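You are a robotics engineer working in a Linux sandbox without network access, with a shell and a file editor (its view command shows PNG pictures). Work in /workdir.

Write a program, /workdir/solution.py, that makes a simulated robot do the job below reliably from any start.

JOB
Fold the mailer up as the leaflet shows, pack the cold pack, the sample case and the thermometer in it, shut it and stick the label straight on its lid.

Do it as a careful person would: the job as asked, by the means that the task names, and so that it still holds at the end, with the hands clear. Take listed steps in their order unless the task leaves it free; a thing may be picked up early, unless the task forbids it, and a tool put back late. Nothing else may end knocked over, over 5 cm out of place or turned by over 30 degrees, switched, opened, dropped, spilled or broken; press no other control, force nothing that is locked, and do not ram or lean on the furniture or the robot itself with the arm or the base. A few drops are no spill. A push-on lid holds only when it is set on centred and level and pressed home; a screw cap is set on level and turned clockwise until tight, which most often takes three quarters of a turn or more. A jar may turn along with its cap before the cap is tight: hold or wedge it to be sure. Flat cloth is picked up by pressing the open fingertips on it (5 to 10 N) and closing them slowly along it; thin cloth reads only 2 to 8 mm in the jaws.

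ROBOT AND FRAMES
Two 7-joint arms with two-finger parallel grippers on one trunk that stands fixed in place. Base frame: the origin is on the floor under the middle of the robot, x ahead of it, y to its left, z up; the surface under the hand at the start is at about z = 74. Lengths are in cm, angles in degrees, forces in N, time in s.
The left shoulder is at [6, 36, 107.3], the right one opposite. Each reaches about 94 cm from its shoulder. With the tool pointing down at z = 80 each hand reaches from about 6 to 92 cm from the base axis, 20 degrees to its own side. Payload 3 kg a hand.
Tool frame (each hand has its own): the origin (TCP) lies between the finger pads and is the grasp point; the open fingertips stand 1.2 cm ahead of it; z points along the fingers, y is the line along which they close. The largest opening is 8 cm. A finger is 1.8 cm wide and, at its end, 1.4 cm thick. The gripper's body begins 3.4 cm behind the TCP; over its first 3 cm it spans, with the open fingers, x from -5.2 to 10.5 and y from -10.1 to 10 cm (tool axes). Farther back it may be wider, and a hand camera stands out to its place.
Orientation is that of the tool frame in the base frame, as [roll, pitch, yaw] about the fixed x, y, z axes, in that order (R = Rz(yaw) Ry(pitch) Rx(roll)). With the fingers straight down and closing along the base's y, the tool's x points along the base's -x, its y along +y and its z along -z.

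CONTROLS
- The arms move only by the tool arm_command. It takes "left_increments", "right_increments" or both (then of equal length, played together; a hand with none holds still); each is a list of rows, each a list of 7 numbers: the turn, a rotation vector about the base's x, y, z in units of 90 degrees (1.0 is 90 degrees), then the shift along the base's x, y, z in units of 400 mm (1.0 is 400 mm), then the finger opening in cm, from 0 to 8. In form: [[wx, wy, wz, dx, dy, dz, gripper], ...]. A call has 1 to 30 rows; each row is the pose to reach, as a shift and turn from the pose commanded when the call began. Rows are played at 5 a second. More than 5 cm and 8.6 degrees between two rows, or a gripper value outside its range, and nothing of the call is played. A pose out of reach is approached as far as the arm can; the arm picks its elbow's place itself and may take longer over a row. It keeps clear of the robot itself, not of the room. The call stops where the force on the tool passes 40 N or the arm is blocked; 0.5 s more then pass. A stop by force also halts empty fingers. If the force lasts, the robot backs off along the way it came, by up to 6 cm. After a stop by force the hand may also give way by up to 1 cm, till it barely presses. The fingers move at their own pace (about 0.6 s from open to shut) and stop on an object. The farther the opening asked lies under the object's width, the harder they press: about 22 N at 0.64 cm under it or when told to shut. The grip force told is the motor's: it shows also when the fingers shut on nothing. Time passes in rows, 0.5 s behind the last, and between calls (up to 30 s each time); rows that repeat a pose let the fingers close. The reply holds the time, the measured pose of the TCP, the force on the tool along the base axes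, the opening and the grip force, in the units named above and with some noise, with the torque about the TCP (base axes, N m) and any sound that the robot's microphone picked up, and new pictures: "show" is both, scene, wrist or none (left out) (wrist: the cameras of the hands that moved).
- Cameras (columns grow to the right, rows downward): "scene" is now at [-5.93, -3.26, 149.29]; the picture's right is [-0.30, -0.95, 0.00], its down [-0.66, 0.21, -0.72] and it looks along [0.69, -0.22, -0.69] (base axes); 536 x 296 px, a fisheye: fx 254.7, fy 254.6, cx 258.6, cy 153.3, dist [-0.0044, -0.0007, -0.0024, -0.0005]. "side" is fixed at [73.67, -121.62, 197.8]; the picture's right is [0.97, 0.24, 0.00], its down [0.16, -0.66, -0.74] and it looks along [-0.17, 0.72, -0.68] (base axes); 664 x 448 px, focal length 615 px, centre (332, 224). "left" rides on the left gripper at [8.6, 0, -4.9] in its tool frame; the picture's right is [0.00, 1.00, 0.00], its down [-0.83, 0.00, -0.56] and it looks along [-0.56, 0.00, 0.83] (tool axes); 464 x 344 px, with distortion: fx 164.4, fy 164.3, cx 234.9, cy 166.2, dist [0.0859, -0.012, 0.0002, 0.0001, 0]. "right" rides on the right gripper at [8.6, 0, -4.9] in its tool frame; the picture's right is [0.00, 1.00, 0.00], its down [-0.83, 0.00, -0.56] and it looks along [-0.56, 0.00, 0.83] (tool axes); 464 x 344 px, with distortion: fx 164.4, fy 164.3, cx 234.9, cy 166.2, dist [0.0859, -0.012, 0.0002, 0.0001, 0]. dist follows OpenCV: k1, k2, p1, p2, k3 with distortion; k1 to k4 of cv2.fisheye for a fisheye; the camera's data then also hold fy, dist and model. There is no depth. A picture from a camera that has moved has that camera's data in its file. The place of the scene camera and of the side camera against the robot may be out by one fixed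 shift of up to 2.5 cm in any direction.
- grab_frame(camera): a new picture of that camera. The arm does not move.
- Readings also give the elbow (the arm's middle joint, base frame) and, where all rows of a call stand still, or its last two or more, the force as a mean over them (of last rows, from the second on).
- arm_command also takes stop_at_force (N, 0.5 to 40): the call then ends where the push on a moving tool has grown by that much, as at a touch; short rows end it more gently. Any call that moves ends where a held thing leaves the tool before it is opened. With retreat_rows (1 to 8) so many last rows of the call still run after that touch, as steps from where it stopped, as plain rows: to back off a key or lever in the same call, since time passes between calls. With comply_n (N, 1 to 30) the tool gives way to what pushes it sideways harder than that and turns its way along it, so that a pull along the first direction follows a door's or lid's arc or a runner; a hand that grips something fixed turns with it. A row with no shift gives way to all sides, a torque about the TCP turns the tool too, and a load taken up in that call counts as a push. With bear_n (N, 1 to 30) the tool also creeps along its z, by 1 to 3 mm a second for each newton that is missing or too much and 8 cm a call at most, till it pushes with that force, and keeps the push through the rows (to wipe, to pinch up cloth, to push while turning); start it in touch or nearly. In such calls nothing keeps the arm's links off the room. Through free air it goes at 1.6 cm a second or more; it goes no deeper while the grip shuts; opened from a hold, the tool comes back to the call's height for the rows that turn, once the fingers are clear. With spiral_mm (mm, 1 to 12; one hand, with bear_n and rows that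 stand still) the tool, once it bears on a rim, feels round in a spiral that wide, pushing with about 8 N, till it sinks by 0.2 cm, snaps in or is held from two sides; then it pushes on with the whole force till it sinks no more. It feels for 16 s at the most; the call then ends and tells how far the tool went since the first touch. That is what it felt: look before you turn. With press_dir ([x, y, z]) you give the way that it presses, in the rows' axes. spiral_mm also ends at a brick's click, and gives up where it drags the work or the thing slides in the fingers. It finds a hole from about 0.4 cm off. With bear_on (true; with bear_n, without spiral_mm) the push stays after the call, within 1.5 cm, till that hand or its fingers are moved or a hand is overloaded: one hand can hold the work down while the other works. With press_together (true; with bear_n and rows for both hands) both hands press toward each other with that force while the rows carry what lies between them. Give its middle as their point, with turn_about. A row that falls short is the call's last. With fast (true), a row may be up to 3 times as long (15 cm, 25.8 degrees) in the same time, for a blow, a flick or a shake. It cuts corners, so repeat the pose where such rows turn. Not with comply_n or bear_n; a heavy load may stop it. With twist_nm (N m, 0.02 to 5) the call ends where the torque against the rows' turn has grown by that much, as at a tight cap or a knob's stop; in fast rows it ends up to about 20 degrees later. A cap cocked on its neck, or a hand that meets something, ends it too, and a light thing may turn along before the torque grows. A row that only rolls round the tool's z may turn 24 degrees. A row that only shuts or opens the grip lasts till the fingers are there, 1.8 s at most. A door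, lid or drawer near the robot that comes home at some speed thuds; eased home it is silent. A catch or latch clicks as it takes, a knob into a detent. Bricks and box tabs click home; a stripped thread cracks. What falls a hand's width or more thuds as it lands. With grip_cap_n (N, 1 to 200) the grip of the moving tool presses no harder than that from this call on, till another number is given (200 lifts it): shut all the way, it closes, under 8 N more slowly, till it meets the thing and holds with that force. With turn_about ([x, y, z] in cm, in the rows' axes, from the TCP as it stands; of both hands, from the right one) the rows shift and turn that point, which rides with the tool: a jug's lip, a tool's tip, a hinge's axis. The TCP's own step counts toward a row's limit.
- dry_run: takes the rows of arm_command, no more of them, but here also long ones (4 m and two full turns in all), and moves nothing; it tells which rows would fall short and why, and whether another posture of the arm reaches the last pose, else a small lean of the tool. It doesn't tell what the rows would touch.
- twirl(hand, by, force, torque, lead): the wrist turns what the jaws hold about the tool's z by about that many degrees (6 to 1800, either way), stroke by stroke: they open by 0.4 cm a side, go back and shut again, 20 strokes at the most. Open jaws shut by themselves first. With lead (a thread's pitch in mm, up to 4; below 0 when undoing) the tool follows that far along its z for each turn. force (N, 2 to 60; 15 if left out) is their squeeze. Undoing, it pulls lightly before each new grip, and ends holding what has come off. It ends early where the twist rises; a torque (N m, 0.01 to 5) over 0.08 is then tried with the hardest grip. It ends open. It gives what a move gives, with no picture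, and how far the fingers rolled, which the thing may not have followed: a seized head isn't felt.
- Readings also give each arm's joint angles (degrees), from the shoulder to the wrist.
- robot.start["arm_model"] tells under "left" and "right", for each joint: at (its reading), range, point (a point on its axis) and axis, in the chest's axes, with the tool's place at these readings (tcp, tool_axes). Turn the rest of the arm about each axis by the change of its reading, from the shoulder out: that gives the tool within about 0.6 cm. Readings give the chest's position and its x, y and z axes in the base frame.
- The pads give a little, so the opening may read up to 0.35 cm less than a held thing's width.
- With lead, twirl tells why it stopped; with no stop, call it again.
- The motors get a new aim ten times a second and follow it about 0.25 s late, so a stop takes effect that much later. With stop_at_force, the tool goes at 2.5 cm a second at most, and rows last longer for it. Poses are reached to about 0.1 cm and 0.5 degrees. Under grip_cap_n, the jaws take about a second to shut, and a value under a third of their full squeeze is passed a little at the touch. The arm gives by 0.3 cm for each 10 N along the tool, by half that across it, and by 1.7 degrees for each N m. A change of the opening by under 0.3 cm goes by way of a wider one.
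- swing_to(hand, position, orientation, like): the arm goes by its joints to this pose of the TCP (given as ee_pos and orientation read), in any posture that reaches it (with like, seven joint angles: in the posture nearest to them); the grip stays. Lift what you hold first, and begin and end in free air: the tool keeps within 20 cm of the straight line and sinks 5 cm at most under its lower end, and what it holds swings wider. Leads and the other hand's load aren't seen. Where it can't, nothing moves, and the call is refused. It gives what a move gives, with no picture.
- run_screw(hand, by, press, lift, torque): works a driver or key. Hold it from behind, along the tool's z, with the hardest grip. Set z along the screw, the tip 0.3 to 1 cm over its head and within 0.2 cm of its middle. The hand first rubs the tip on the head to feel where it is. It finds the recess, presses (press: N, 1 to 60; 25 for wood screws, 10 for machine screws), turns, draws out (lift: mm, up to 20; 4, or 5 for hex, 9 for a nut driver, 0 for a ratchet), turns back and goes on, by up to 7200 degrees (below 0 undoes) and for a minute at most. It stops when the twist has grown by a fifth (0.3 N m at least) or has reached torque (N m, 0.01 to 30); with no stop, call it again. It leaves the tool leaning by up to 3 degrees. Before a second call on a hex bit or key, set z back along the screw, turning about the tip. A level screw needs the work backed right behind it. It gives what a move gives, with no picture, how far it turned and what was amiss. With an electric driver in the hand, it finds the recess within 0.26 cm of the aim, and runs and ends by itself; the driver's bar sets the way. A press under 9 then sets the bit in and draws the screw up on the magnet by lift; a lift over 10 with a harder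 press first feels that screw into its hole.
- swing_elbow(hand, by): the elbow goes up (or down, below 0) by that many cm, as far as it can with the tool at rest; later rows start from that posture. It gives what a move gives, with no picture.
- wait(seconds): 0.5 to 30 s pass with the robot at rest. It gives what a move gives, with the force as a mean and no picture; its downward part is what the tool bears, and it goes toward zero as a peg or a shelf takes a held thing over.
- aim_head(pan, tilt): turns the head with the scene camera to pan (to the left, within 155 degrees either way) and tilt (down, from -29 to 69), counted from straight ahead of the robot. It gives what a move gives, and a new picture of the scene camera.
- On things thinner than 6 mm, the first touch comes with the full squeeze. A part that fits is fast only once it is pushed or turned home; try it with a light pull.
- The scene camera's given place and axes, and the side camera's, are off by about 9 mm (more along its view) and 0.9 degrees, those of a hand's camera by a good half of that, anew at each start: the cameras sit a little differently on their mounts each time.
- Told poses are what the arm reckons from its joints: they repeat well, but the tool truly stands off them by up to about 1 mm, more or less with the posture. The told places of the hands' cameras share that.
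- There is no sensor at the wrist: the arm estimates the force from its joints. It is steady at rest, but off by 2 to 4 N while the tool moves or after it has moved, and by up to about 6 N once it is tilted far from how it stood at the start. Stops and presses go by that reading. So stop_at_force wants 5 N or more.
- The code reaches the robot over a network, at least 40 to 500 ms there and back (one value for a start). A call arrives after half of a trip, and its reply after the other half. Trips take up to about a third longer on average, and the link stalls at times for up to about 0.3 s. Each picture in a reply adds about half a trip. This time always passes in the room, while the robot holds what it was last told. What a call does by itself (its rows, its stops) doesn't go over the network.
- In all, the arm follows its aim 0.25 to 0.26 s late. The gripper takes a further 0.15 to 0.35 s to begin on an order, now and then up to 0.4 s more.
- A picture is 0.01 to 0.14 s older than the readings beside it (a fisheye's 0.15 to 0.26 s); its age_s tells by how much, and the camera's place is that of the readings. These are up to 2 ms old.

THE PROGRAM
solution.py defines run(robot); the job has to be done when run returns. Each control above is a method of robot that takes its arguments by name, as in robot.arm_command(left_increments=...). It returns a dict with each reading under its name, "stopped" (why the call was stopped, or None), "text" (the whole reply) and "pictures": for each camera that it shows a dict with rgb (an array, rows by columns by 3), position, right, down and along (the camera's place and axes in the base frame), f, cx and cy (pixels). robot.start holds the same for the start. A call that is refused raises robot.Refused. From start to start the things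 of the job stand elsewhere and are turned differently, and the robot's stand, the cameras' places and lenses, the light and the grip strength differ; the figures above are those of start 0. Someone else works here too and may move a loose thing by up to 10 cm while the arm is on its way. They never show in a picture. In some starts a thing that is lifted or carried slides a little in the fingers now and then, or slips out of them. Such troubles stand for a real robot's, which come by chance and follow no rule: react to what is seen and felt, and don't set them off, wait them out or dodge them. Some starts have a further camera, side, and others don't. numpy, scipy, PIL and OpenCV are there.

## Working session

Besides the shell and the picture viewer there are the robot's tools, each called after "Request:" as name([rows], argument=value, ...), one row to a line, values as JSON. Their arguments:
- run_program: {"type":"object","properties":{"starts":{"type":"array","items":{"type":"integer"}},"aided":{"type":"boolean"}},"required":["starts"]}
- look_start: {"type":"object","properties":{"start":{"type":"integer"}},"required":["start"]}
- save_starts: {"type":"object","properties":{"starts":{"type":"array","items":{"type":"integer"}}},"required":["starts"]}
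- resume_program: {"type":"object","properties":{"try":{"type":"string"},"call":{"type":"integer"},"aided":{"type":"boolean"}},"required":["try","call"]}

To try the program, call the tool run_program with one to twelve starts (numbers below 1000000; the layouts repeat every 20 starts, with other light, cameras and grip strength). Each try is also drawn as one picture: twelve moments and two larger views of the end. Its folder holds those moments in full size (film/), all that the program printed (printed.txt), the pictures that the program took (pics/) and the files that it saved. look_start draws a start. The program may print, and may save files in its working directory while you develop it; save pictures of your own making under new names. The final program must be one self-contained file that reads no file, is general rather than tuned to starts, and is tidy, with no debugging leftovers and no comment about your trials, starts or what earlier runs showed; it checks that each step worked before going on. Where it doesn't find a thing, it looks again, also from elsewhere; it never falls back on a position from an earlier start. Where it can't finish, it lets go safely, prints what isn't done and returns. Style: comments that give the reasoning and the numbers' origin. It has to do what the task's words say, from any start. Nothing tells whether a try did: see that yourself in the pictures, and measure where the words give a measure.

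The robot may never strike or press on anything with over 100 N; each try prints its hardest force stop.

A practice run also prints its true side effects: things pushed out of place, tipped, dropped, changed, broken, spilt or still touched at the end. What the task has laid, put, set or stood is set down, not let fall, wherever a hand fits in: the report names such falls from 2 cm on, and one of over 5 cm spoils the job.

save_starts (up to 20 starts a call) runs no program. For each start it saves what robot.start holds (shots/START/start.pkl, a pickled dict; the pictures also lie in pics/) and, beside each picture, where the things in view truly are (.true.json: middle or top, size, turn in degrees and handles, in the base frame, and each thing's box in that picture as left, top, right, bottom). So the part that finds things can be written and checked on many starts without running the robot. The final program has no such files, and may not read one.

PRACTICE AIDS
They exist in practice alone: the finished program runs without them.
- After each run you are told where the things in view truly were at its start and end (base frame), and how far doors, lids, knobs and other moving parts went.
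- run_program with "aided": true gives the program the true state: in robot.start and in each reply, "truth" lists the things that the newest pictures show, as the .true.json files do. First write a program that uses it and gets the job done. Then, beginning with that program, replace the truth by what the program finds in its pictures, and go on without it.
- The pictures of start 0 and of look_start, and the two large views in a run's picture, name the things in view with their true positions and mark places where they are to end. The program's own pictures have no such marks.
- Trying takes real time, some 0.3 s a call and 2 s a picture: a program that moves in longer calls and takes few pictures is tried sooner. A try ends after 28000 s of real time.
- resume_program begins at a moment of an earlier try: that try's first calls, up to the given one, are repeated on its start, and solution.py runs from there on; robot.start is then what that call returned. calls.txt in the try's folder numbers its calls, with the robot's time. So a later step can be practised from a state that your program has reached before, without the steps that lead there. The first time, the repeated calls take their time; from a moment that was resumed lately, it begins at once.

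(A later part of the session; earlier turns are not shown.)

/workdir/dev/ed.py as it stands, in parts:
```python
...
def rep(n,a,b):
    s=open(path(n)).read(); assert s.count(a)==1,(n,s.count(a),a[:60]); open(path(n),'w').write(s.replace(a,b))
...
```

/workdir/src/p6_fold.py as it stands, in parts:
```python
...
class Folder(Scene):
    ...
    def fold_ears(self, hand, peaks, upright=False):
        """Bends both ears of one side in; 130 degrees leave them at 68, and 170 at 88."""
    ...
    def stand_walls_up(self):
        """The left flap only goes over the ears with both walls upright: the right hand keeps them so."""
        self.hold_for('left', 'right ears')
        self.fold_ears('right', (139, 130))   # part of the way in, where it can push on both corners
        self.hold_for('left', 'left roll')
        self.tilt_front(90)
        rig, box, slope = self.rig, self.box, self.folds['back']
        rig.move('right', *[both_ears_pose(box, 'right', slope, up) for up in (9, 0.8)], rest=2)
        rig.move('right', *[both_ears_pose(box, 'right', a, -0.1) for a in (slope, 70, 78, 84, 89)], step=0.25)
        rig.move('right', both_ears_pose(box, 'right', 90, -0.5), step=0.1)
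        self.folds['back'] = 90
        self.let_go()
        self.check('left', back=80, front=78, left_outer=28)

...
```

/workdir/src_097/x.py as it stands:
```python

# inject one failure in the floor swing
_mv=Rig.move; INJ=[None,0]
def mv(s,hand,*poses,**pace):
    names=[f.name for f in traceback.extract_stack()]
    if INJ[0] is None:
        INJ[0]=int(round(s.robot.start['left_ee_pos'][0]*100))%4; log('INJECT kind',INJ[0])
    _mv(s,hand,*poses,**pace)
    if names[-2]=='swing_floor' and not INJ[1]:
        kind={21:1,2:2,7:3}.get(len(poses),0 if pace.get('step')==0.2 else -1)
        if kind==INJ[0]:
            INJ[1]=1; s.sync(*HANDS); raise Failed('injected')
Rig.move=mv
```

```bash
cd /workdir && ls -d runs/09[0-9]_start* | sed 's/_start.*//' | uniq -c; for d in runs/08[5-9]_start* runs/09[0-6]_start*; do [ -f $d/log.txt ] || continue; l=$(grep -m1 -o "LFE=[0-9/]* LBE=[0-9/]*" $d/log.txt); r=$(grep -m1 -o "RFE=[0-9/]* RBE=[0-9/]*" $d/log.txt); b=$(awk '/== 6/{f=1} /== 7/{f=0} f' $d/log.txt | grep -o " B=[0-9/]*" | tr -d '\n'); [ -n "$r" ] && echo "$(basename $d) $l $r $b"; done | head -70
```

```text
      4 runs/090
     12 runs/091
      8 runs/092
      6 runs/093
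      4 runs/094
     10 runs/095
      5 runs/096
     12 runs/097
      1 runs/098
      1 runs/099
085_start52 LFE=90/90 LBE=90/90 RFE=92/92 RBE=91/92 
086_start60 LFE=90/89 LBE=91/89 RFE=72/69 RBE=67  B=54/56 B=86/87
086_start61 LFE=90/89 LBE=90/89 RFE=72/71 RBE=67  B=55/56 B=90/91
086_start62 LFE=90/90 LBE=90/89 RFE=72/70 RBE=67  B=56/57 B=85/85
086_start63 LFE=90/89 LBE=90/89 RFE=72/71 RBE=67  B=56/57 B=90/90
086_start65 LFE=90/88 LBE=90/89 RFE=72/70 RBE=67  B=55/56 B=84/85
086_start67 LFE=90/88 LBE=90/88 RFE=72/70 RBE=67  B=56/56 B=91/90
086_start68 LFE=90/87 LBE=90/88 RFE=72/69 RBE=67  B=56/57 B=88/88
086_start71 LFE=90/88 LBE=90/90 RFE=72/70 RBE=67  B=57/58 B=89/89
086_start72 LFE=90/91 LBE=90/88 RFE=72/70 RBE=67  B=55/56 B=87/87
086_start74 LFE=90/89 LBE=90/88 RFE=72/69 RBE=67  B=90/91
086_start75 LFE=90/88 LBE=90/89 RFE=72/72 RBE=67  B=57/57 B=89/89
090_start73 LFE=90/87 LBE=90/88 RFE=72/70 RBE=67  B=56/56 B=87/87
090_start76 LFE=90/88 LBE=90/87 RFE=72/70 RBE=67  B=54/55 B=88/88
090_start77 LFE=89/90 LBE=90/89 RFE=72/70 RBE=67/70  B=57/58 B=88/88
090_start78 LFE=90/90 LBE=90/92 RFE=72/70 RBE=67  B=90/90
092_start101 LFE=90/87 LBE=90/88 RFE=72/69 RBE=67  B=56/57 B=90/90
092_start102 LFE=90/89 LBE=90/89 RFE=72/70 RBE=67  B=55/55 B=88/88
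092_start104 LFE=90/88 LBE=90/88 RFE=72/69 RBE=67  B=56/56 B=89/89
092_start105 LFE=90/88 LBE=90/92 RFE=72/70 RBE=67  B=56/58 B=88/88
092_start107 LFE=90/88 LBE=90/87 RFE=72/70 RBE=67  B=57/58 B=87/88
092_start108 LFE=90/89 LBE=91/88 RFE=72/69 RBE=67  B=89/90
092_start109 LFE=89/88 LBE=90/88 RFE=72/76 RBE=67  B=91/91
092_start110 LFE=90/87 LBE=90/88 RFE=72/69 RBE=67  B=55/56 B=89/89
095_start107 LFE=90/89 LBE=91/88 RFE=72/70 RBE=67  B=86/87
095_start120 LFE=90/87 LBE=91/87 RFE=72/70 RBE=67  B=55/56 B=89/89
095_start121 LFE=90/87 LBE=90/90 RFE=72/70 RBE=67  B=54/55 B=88/88
095_start124 LFE=90/88 LBE=90/88 RFE=72/70 RBE=67  B=55/57 B=90/90
095_start126 LFE=89/88 LBE=90/88 RFE=72/71 RBE=67  B=56/57 B=90/90
095_start128 LFE=90/87 LBE=90/89 RFE=72/69 RBE=67  B=56/57 B=89/88
095_start136 LFE=90/87 LBE=90/88 RFE=72/70 RBE=67  B=54/55 B=89/89
095_start138 LFE=90/89 LBE=90/88 RFE=72/71 RBE=67  B=56/57 B=91/90
```

```bash
cd /workdir && sed -n 1,86p src/p1_model.py && cat src/x.py && sed -n 60,126p src/p6_fold.py && sed -n 219,250p src/p4_scene.py
```

```text
# ---------------------------------------------------------------------- the things and their sizes
# All sizes were measured in hand-camera pictures of the things.

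CARD = 0.3          # the card's thickness; creases turn about its middle
HALF_DEPTH = 6.4    # from the middle of the floor to the front and back creases
LID = 12.45         # from the lid's hinge to the tuck's crease
TUCK = 5.85
LID_TOP = 6.5       # the shut lid's height
ITEMS = {'cold pack': (5.0, 9.0, 1.8), 'sample case': (5.2, 10.0, 2.0), 'thermometer': (3.2, 7.0, 1.6)}
LABEL = (7.0, 9.5, 0.02)
LABEL_Z = TABLE_Z + 7.5   # the top of the feeder


def rect(u0, u1, v0, v1):
    return np.array([(u0, v0), (u1, v0), (u1, v1), (u0, v1)], float)


FLOOR = rect(-10.3, 10.3, -HALF_DEPTH, HALF_DEPTH)
FEEDER = rect(-6, 6, -2.3, 9.5)   # in the label's frame; the label's front end hangs over it


def blank_panels():
    """name: (parent, a point of the crease, its axis, outline in the flat blank)."""
    ear = np.array([(10, 6.65), (16, 6.65), (16, 10.9), (13.6, 12.2), (10, 12.5)])
    wing = np.array([(9.17, 13), (10.6, 13.4), (12.4, 14.9), (13.9, 17), (14.65, 19.1), (14.55, 22.65),
                     (9.17, 24.6)])
    inner = np.array([(17.3, -6.1), (23.5, -5.8), (23.5, 5.8), (17.3, 6.1)])
    tuck = np.array([(-8.8, 25.15), (8.8, 25.15), (8.6, 29.7), (7.2, 30.9), (-7.2, 30.9), (-8.6, 29.7)])
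    panels = {'floor': (None, 0 * X, X, FLOOR),
              'front': ('floor', -6.4 * Y, -X, rect(-10, 10, -12.65, -6.4)),
              'back': ('floor', 6.4 * Y, X, rect(-10, 10, 6.4, 12.7)),
              'lid': ('back', 12.7 * Y, X, rect(-9.17, 9.17, 12.7, 25.15)),
              'tuck': ('lid', 25.15 * Y, X, tuck)}
    for side, s in SIGN.items():
        for name, parent, u, outline in (
                ('front ear', 'front', 10, ear * [1, -1]), ('back ear', 'back', 10, ear),
                ('outer', 'floor', 10.3, rect(10.3, 16.63, -6.4, 6.4)),
                ('top', side + ' outer', 16.63, rect(16.63, 17.3, -6.1, 6.1)),
                ('inner', side + ' top', 17.3, inner), ('wing', 'lid', 9.17, wing)):
            panels[f'{side} {name}'] = (parent, s * u * X, -s * Y, outline * [s, 1])
    return panels


PANELS = blank_panels()


def slab(outline, height):
    return np.array([(u, v, z) for z in (0, height) for u, v in outline])


def rim(corners):
    """Points all round an outline."""
    return np.concatenate(np.linspace(corners, np.roll(corners, 1, 0), 5))


SLABS = {name: slab(panel[3], CARD) for name, panel in PANELS.items()}


def mailer_shape(folds):
    """The corners of each panel, for creases folded by these angles."""
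    placed = {None: (np.eye(3), np.zeros(3))}
    for name, (parent, point, axis, _) in PANELS.items():
        R, shift = placed[parent]
        turned = R @ rot(axis, folds[name]) if folds.get(name) else R
        placed[name] = turned, shift + (R - turned) @ (point + Z * CARD / 2)
    return [SLABS[name] @ placed[name][0].T + placed[name][1] for name in PANELS]


def block_shape(size):
    return [slab(rect(-size[0] / 2, size[0] / 2, -size[1] / 2, size[1] / 2), size[2])]


def hand_shape(opening):
    """Fingers, body and camera as blocks in tool axes, from the fingertips (task text)."""
    def block(x0, x1, y0, y1, near, far):
        return slab(rect(x0, x1, y0, y1), near - far) - near * Z
    half = opening / 2
    blocks = [block(-2, 2, -10.1, 10.1, 4.6, 7), block(-5.2, 3.2, -10.3, 10.3, 7, 14),
              block(3, 11.3, -2.1, 2.1, 6.9, 11.6)]
    for s in (-1, 1):
        blocks += [block(-0.9, 0.9, s * half, s * (half + 1.5), 0, 2),
                   np.r_[block(-0.9, 0.9, s * half, s * (half + 1.5), 1, 2),
                         block(-1.1, 1.1, s * half, s * (half + 2.7), 3.6, 4.8)]]
    return blocks


def run(robot):
    job=Job(Rig(robot)); rig=job.rig
    rig.mount={h:np.zeros(6) for h in HANDS}
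    rig.aim={h:rig.pose(h) for h in HANDS}
    job.box=Frame(*job.roomy(WORK_PLACE,ROOM['left roll'],22))
    rig.aim['right']=both_ears_pose(job.box,'right',90,-0.5); rig.aim['left']=rig.aim['left']._replace(grip=8)
    def tell(tag):
        log(tag,*[f"{h} {fm(rig.pose(h).tip,2)} f {fm(rig.force(h),0)} o{rig.opening(h)}" for h in HANDS],'aim',fm(rig.aim['left'].tip,2))
        peek('',('scene','left','right'))
    tell('start')
    def roll(stages,**pace): rig.move('left',*[roll_pose(job.box,'left',*s) for s in stages],**pace)
    for _ in range(2): rig.shift('right',-0.17*Z,step=0.1); tell('deeper')
    roll(ROLL['raised'][:2]); roll(ROLL['raised'][2:],step=0.6,turn=3); tell('145')
    try:
        for s in [(90, 165, 35, 4.4), (90, 180, 35, 4.4), None, (90, 200, 28, 4.4),(90, 215, 12, 5), (90, 225, 4, 5.5),(90, 238, 0, 5.7)]:
            if s: roll([s],step=0.6,turn=3)
            else: rig.shift('right',0.79*Z,step=0.15)
            tell(str(s))
        job.holder=None; job.seat_tabs('left',2); tell('seated %d'%rig.clicks)
    except Failed as e: log('FAIL',e); tell('stop')

    def take_front(self, hand, u):
        """Pinches the front wall, taking over from the other hand if that one holds it."""
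        if self.holder == hand:
            if self.held_at == u:
                return
            self.let_go()
        rig = self.rig

        def at(*args):
            return front_pose(self.box, u, *args)
        rig.swing(hand, at(82 if self.folds['back'] > 30 else 95, 0, 16))
        if not self.holder:
            self.approach(hand, lambda box: front_pose(box, u, 80, 8, 10))
        if abs(u) < 5:   # in the wall's middle, this hand is near the one that has watched it
            rig.home(OTHER[hand])
        rest = self.folds['front']
        angle = rest if self.holder else np.clip(rest + 5, 68, 90)
        slant = 2.7 * sind(angle - rest)   # 2.7 cm of the wall lie aslant in the jaws
        astride = Pose(at(rest).tip - slant / 2 * self.box.R[:, 1], at(angle).R, 4 + slant)
        rig.move(hand, astride._replace(tip=astride.tip - 5 * astride.R[:, 2]), astride)
        rig.grip(hand, max(slant, 1))
        if rest < 58 and abs(u) < 5:
            # A wall that leans so far is caught too high up. It is creased till it rests at about
            # the jaws' own slope, and then they slide down it.
            rig.move(hand, at(angle, 0, 4.2), step=0.3, rest=2)
            rig.move(hand, *[at(a, 0, 4.2) for a in (85, 105, FRONT_PEAK, 105, 85, angle)], turn=4)
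            rig.grip(hand, 0.9)
            rig.move(hand, at(angle, 0.9, 3.4), step=0.2)
        self.pinch(hand, at(angle), CARD)
        self.held_at, self.folds['front'] = u, angle

    def let_go(self):
        if self.holder:
            hand, self.holder = self.holder, None
            springs_back = not self.locked and self.folds['back'] < 80   # nothing holds the front wall up
            self.rig.grip(hand, 7 if springs_back else 4)   # a finger that it leant on would lift the mailer
            self.rig.draw_back(hand, 6)
            self.rig.rise(hand, 16)
            if springs_back:
                self.folds['front'] = 62

    def tilt_front(self, angle):
        self.rig.move(self.holder, front_pose(self.box, self.held_at, angle, 0, 3.5), turn=4)
        self.folds['front'] = angle

    def carry(self, places):
        """Slides the pinched mailer along some places, with the pinched end just off the table."""
        if not places:
            return
        grasp = self.rig.aim[self.holder]
        tip, R = self.box.local(grasp.tip), self.box.R.T @ grasp.R
        frames = [self.box] + [Frame(*place) for place in places]
        self.rig.home(OTHER[self.holder])
        self.box = frames[-1]
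        self.rig.move(self.holder, *[frame.pose(tip + 0.45 * Z, R) for frame in frames], step=0.8, turn=2.5)
        self.rig.move(self.holder, self.box.pose(tip, R), step=0.1)

    def hold_for(self, hand, step, from_middle=7):
        """Has a hand hold the mailer by its front wall where there is room for a step."""
        self.take_front(hand, SIGN[hand] * from_middle)
        places = self.way(self.box.place(), step)
        if places:   # an upright hand has the wider range
            self.tilt_front(max(82, self.folds['front']))
            self.carry(places)
        self.watch(OTHER[hand])

        raise Failed('the label is not in sight on its feeder')

    def fit_box(self, view, place, unsure, beyond=20):
        """Fits the mailer's place and all its folds; the unsure ones may be far less, or so much beyond."""
        folds = {**self.folds, **self.locked}
        unsure = [name for name in unsure if name not in self.locked]
        for name in unsure:
            folds[name] += max(range(-120, beyond + 1, 10), key=lambda by: view.cover(
                'card', mailer_shape({**folds, name: folds[name] + by}), Frame(*place)) - 0.3 * abs(by)
                if folds[name] + by > -10 else -np.inf)

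        def draw(values):
            return [view.pixels(mailer_shape(dict(zip(folds, values[3:]))), Frame(*values[:3]))]
        spread = np.array([1, 1, 3] + [10 if name in unsure else 3 for name in folds])
        return fit_outline([view], 'card', draw, [*place, *folds.values()], spread)

    def see_box(self, view, *unsure):
        """Tells whether a picture shows the mailer, and notes its place and folds. A true fit passes 0.9."""
        fits = [self.fit_box(view, self.box.place(), unsure)]
        if fits[0][1] < 0.92:   # someone may have moved it, or creases may have sprung back
            moved = search(view, 'card', mailer_shape(self.folds), around(self.box.place(), 10, 5, (-25, 0, 25)))
            creased = [name for name in self.folds if name in unsure or self.folds[name] > 20]
            fits += [self.fit_box(view, *guess) for guess in
                     ((moved, unsure), (self.box.place(), 2 * creased), (moved, 2 * creased))]
            if max(share for _, share in fits) < 0.88:   # a step that broke off may have left any panel bent
                fits += [self.fit_box(view, place, 2 * list(self.folds), 70) for place in (self.box.place(), moved)]
        best = max(share for _, share in fits)
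        if best > 0.85:   # the earlier fits assume less, so they go first if they are about as good
            values = next(values for values, share in fits if share > best - 0.02)
            self.box, self.folds = Frame(*values[:3]), dict(zip(self.folds, values[3:]))
        return best > 0.85
```

```bash
cd /workdir && sed -n 1,116p src/p0_geo.py && ls dev | head -60
```

```text
"""Fold a roll-end mailer, pack it, shut it and label it, with two arms and their hand cameras.

Lengths are in cm, angles in degrees, forces in N. Most poses are written in the mailer's own
frame: u to its right, v to its back (the lid's side), z up from the table, with the origin under
the middle of its floor. Azimuths in that frame: 0 right, 90 back, 180 left, -90 front.

Every place comes from the pictures: a model of each thing is fitted to its outline. The numbers in
the poses follow from the panels' sizes (blank_panels) and the hand's (hand_shape): a fingertip is
on the card where it has the longest lever, and the rest of the hand stays about 1 cm clear.
"""
import itertools
from collections import namedtuple
from contextlib import suppress

import cv2
import numpy as np
from scipy.optimize import least_squares
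from scipy.spatial.distance import cdist
from scipy.spatial.transform import Rotation

# ------------------------------------------------------------------------------------ geometry

HANDS = ('left', 'right')
OTHER = {'left': 'right', 'right': 'left'}
SIGN = {'left': -1, 'right': 1}   # the sign of u on that hand's side
TABLE_Z = 74.0                    # from the task's text
TIP = 1.2                         # the fingertips stand this far ahead of the TCP
FINGER = 1.4                      # a fingertip's thickness
HALF_WIDTH = 0.875                # half of its width
X, Y, Z = np.eye(3)

Pose = namedtuple('Pose', 'tip R grip')   # the point between the fingertips, tool axes, opening


class Failed(Exception):
    """A step did not work. It may be tried again after a fresh look."""


def sind(a):
    return np.sin(np.radians(a))


def cosd(a):
    return np.cos(np.radians(a))


def unit(a):
    return np.array([cosd(a), sind(a)])


def wrap(a, period=360):
    return (a + period / 2) % period - period / 2


def rot(axis, angle):
    x, y, z = axis
    k = np.array([[0, -z, y], [z, 0, -x], [-y, x, 0]])
    return np.eye(3) + sind(angle) * k + (1 - cosd(angle)) * k @ k


def turn_between(a, b):
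    """The rotation vector (degrees) that takes axes a to axes b."""
    return Rotation.from_matrix(b @ a.T).as_rotvec(degrees=True)


def axes(camera, toward=0.0, lean=0.0):
    """Tool axes: fingers down, camera at one azimuth, the hand leaning toward another."""
    return rot([-sind(toward), cosd(toward), 0], lean) @ rot(Z, camera) @ np.diag([1., -1, -1])


def mirrored(hand, camera, toward=0.0, lean=0.0):
    """axes() as written for the right hand, mirrored for the left one."""
    if hand == 'left':
        camera, toward = 180 - camera, 180 - toward
    return axes(camera, toward, lean)


def raised(pose, by):
    return pose._replace(tip=pose.tip + by * Z)


def low_corner(R):
    """How far the lowest corner of the shut fingertips lies under their middle."""
    return HALF_WIDTH * abs(R[2, 0]) + FINGER * abs(R[2, 1])


class Frame:
    """A thing's own frame, given in the robot's base frame."""

    def __init__(self, x, y, yaw, z=TABLE_Z):
        self.origin = np.array([x, y, z], float)
        self.yaw = float(yaw)
        self.R = rot(Z, yaw)

    def place(self):
        return np.array([*self.origin[:2], self.yaw])

    def point(self, p):
        return self.origin + np.asarray(p, float) @ self.R.T

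    def local(self, p):
        return (np.asarray(p, float) - self.origin) @ self.R

    def pose(self, tip, R, grip=0.0):
        return Pose(self.point(tip), self.R @ R, grip)

    def hinged(self, v, angle, z=0.0):
        """This frame turned about the line along u through (v, z); above 0 its back goes up."""
        frame = Frame(0, 0, self.yaw)
        frame.R = self.R @ rot(X, angle)
        frame.origin = self.point([0, v, z]) - frame.R @ [0, v, z]
        return frame


BASE = Frame(0, 0, 0)

am.py
arm.py
b.sh
cam.py
draws.py
e.py
e1.py
e10.py
e11.py
e12.py
e13.py
e14.py
e15.py
e16.py
e17.py
e18.py
e19.py
e2.py
e20.py
e21.py
e3.py
e4.py
e5.py
e6.py
e7.py
e8.py
e9.py
ed.py
ends.py
fam.py
fin.sh
items.py
jt.py
labels.py
last.sh
lay.py
lg.sh
lib0.py
locks.py
mk.py
mk.sh
model.py
mont.py
mv.py
off.py
ops.py
ops2.py
ops3.py
ops4.py
ops5.py
ops6.py
sa.sh
sim.py
simall.sh
sum.sh
t.py
t1.py
t10.py
t11.py
t12.py
```

```bash
cd /workdir && for d in runs/086_start* runs/09[0-6]_start*; do [ -f $d/log.txt ] || continue; b=$(awk '/== 6/{f=1} /== 7/{f=0} f' $d/log.txt | grep "LO=" | grep -o " F=[0-9/]* B=[0-9/]*.*" | head -1 | cut -c1-90); [ -n "$b" ] && echo "$(basename $d) $b"; done | head -40; ls -t dev | head -5; cat $(ls -t dev/*.py | head -1) | head -60
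```

```text
086_start60  F=94/89 B=86/87 LO=44 RBE=67/67
086_start61  F=95/90 B=90/91 LO=44 RBE=67/66
086_start62  F=94/90 B=85/85 LO=44
086_start63  F=92/90 B=90/90 LO=44 RBE=67/67
086_start65  F=94/90 B=84/85 LO=44
086_start67  F=101/90 B=91/90 LO=43 RBE=67/67
086_start68  F=93/89 B=88/88 LO=43 RBE=67/68
086_start71  F=94/89 B=89/89 LO=43 RBE=67/68
086_start72  F=94/89 B=87/87 LO=44 RBE=67/68
086_start74  F=102/90 B=90/91 LO=43 RBE=67/65
086_start75  F=93/89 B=89/89 LO=44 RBE=67/68
090_start73  F=93/90 B=87/87 LO=43 RBE=67/68
090_start76  F=93/90 B=88/88 LO=43 RBE=67/68
090_start77  F=92/90 B=88/88 LO=44
090_start78  F=93/89 B=90/90 LO=44 RBE=67/66
092_start101  F=94/90 B=90/90 LO=43 RBE=67/66
092_start102  F=92/90 B=88/88 LO=44 RBE=67/69
092_start104  F=92/90 B=89/89 LO=44 RBE=67/66
092_start105  F=93/89 B=88/88 LO=43 RBE=67/67
092_start107  F=96/90 B=87/88 LO=43 RBE=67/68
092_start108  F=94/90 B=89/90 LO=43 RBE=67/67
092_start109  F=91/86 B=91/91 LO=43 RBE=67/66
092_start110  F=94/90 B=89/89 LO=44 RBE=67/66
095_start107  F=96/89 B=86/87 LO=44 RBE=67/68
095_start120  F=95/90 B=89/89 LO=43 RBE=67/65
095_start121  F=94/90 B=88/88 LO=43 RBE=67/70
095_start124  F=93/90 B=90/90 LO=43 RBE=67/66
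095_start126  F=92/90 B=90/90 LO=44 RBE=67/68
095_start128  F=94/90 B=89/88 LO=43 RBE=67/68
095_start136  F=94/90 B=89/89 LO=43 RBE=67/66
095_start138  F=92/90 B=91/90 LO=44 RBE=67/68
e.py
t.py
ways.py
draws.py
sim.py
from ed import *
rep('p6',"        if self.folds['back'] < 48:\n","        if self.folds['back'] < 52:   # a whole swing leaves it at 55, with the lid's weight on it\n")
```

```bash
cd /workdir/dev && cat > e.py <<'E'
from ed import *
rep('p6',"self.fold_ears('right', (139, 130))   # part of the way in, where it can push on both corners","self.fold_ears('right', (139, 124))   # left at 72 and 64 degrees, each is under a fingertip's middle")
E
python3 e.py && cd .. && diff src/p6_fold.py src_097/p6_fold.py; T=5 dev/mk.py 7
```

```text
371c371
<         self.fold_ears('right', (139, 124))   # left at 72 and 64 degrees, each is under a fingertip's middle
---
>         self.fold_ears('right', (139, 130))   # part of the way in, where it can push on both corners
```

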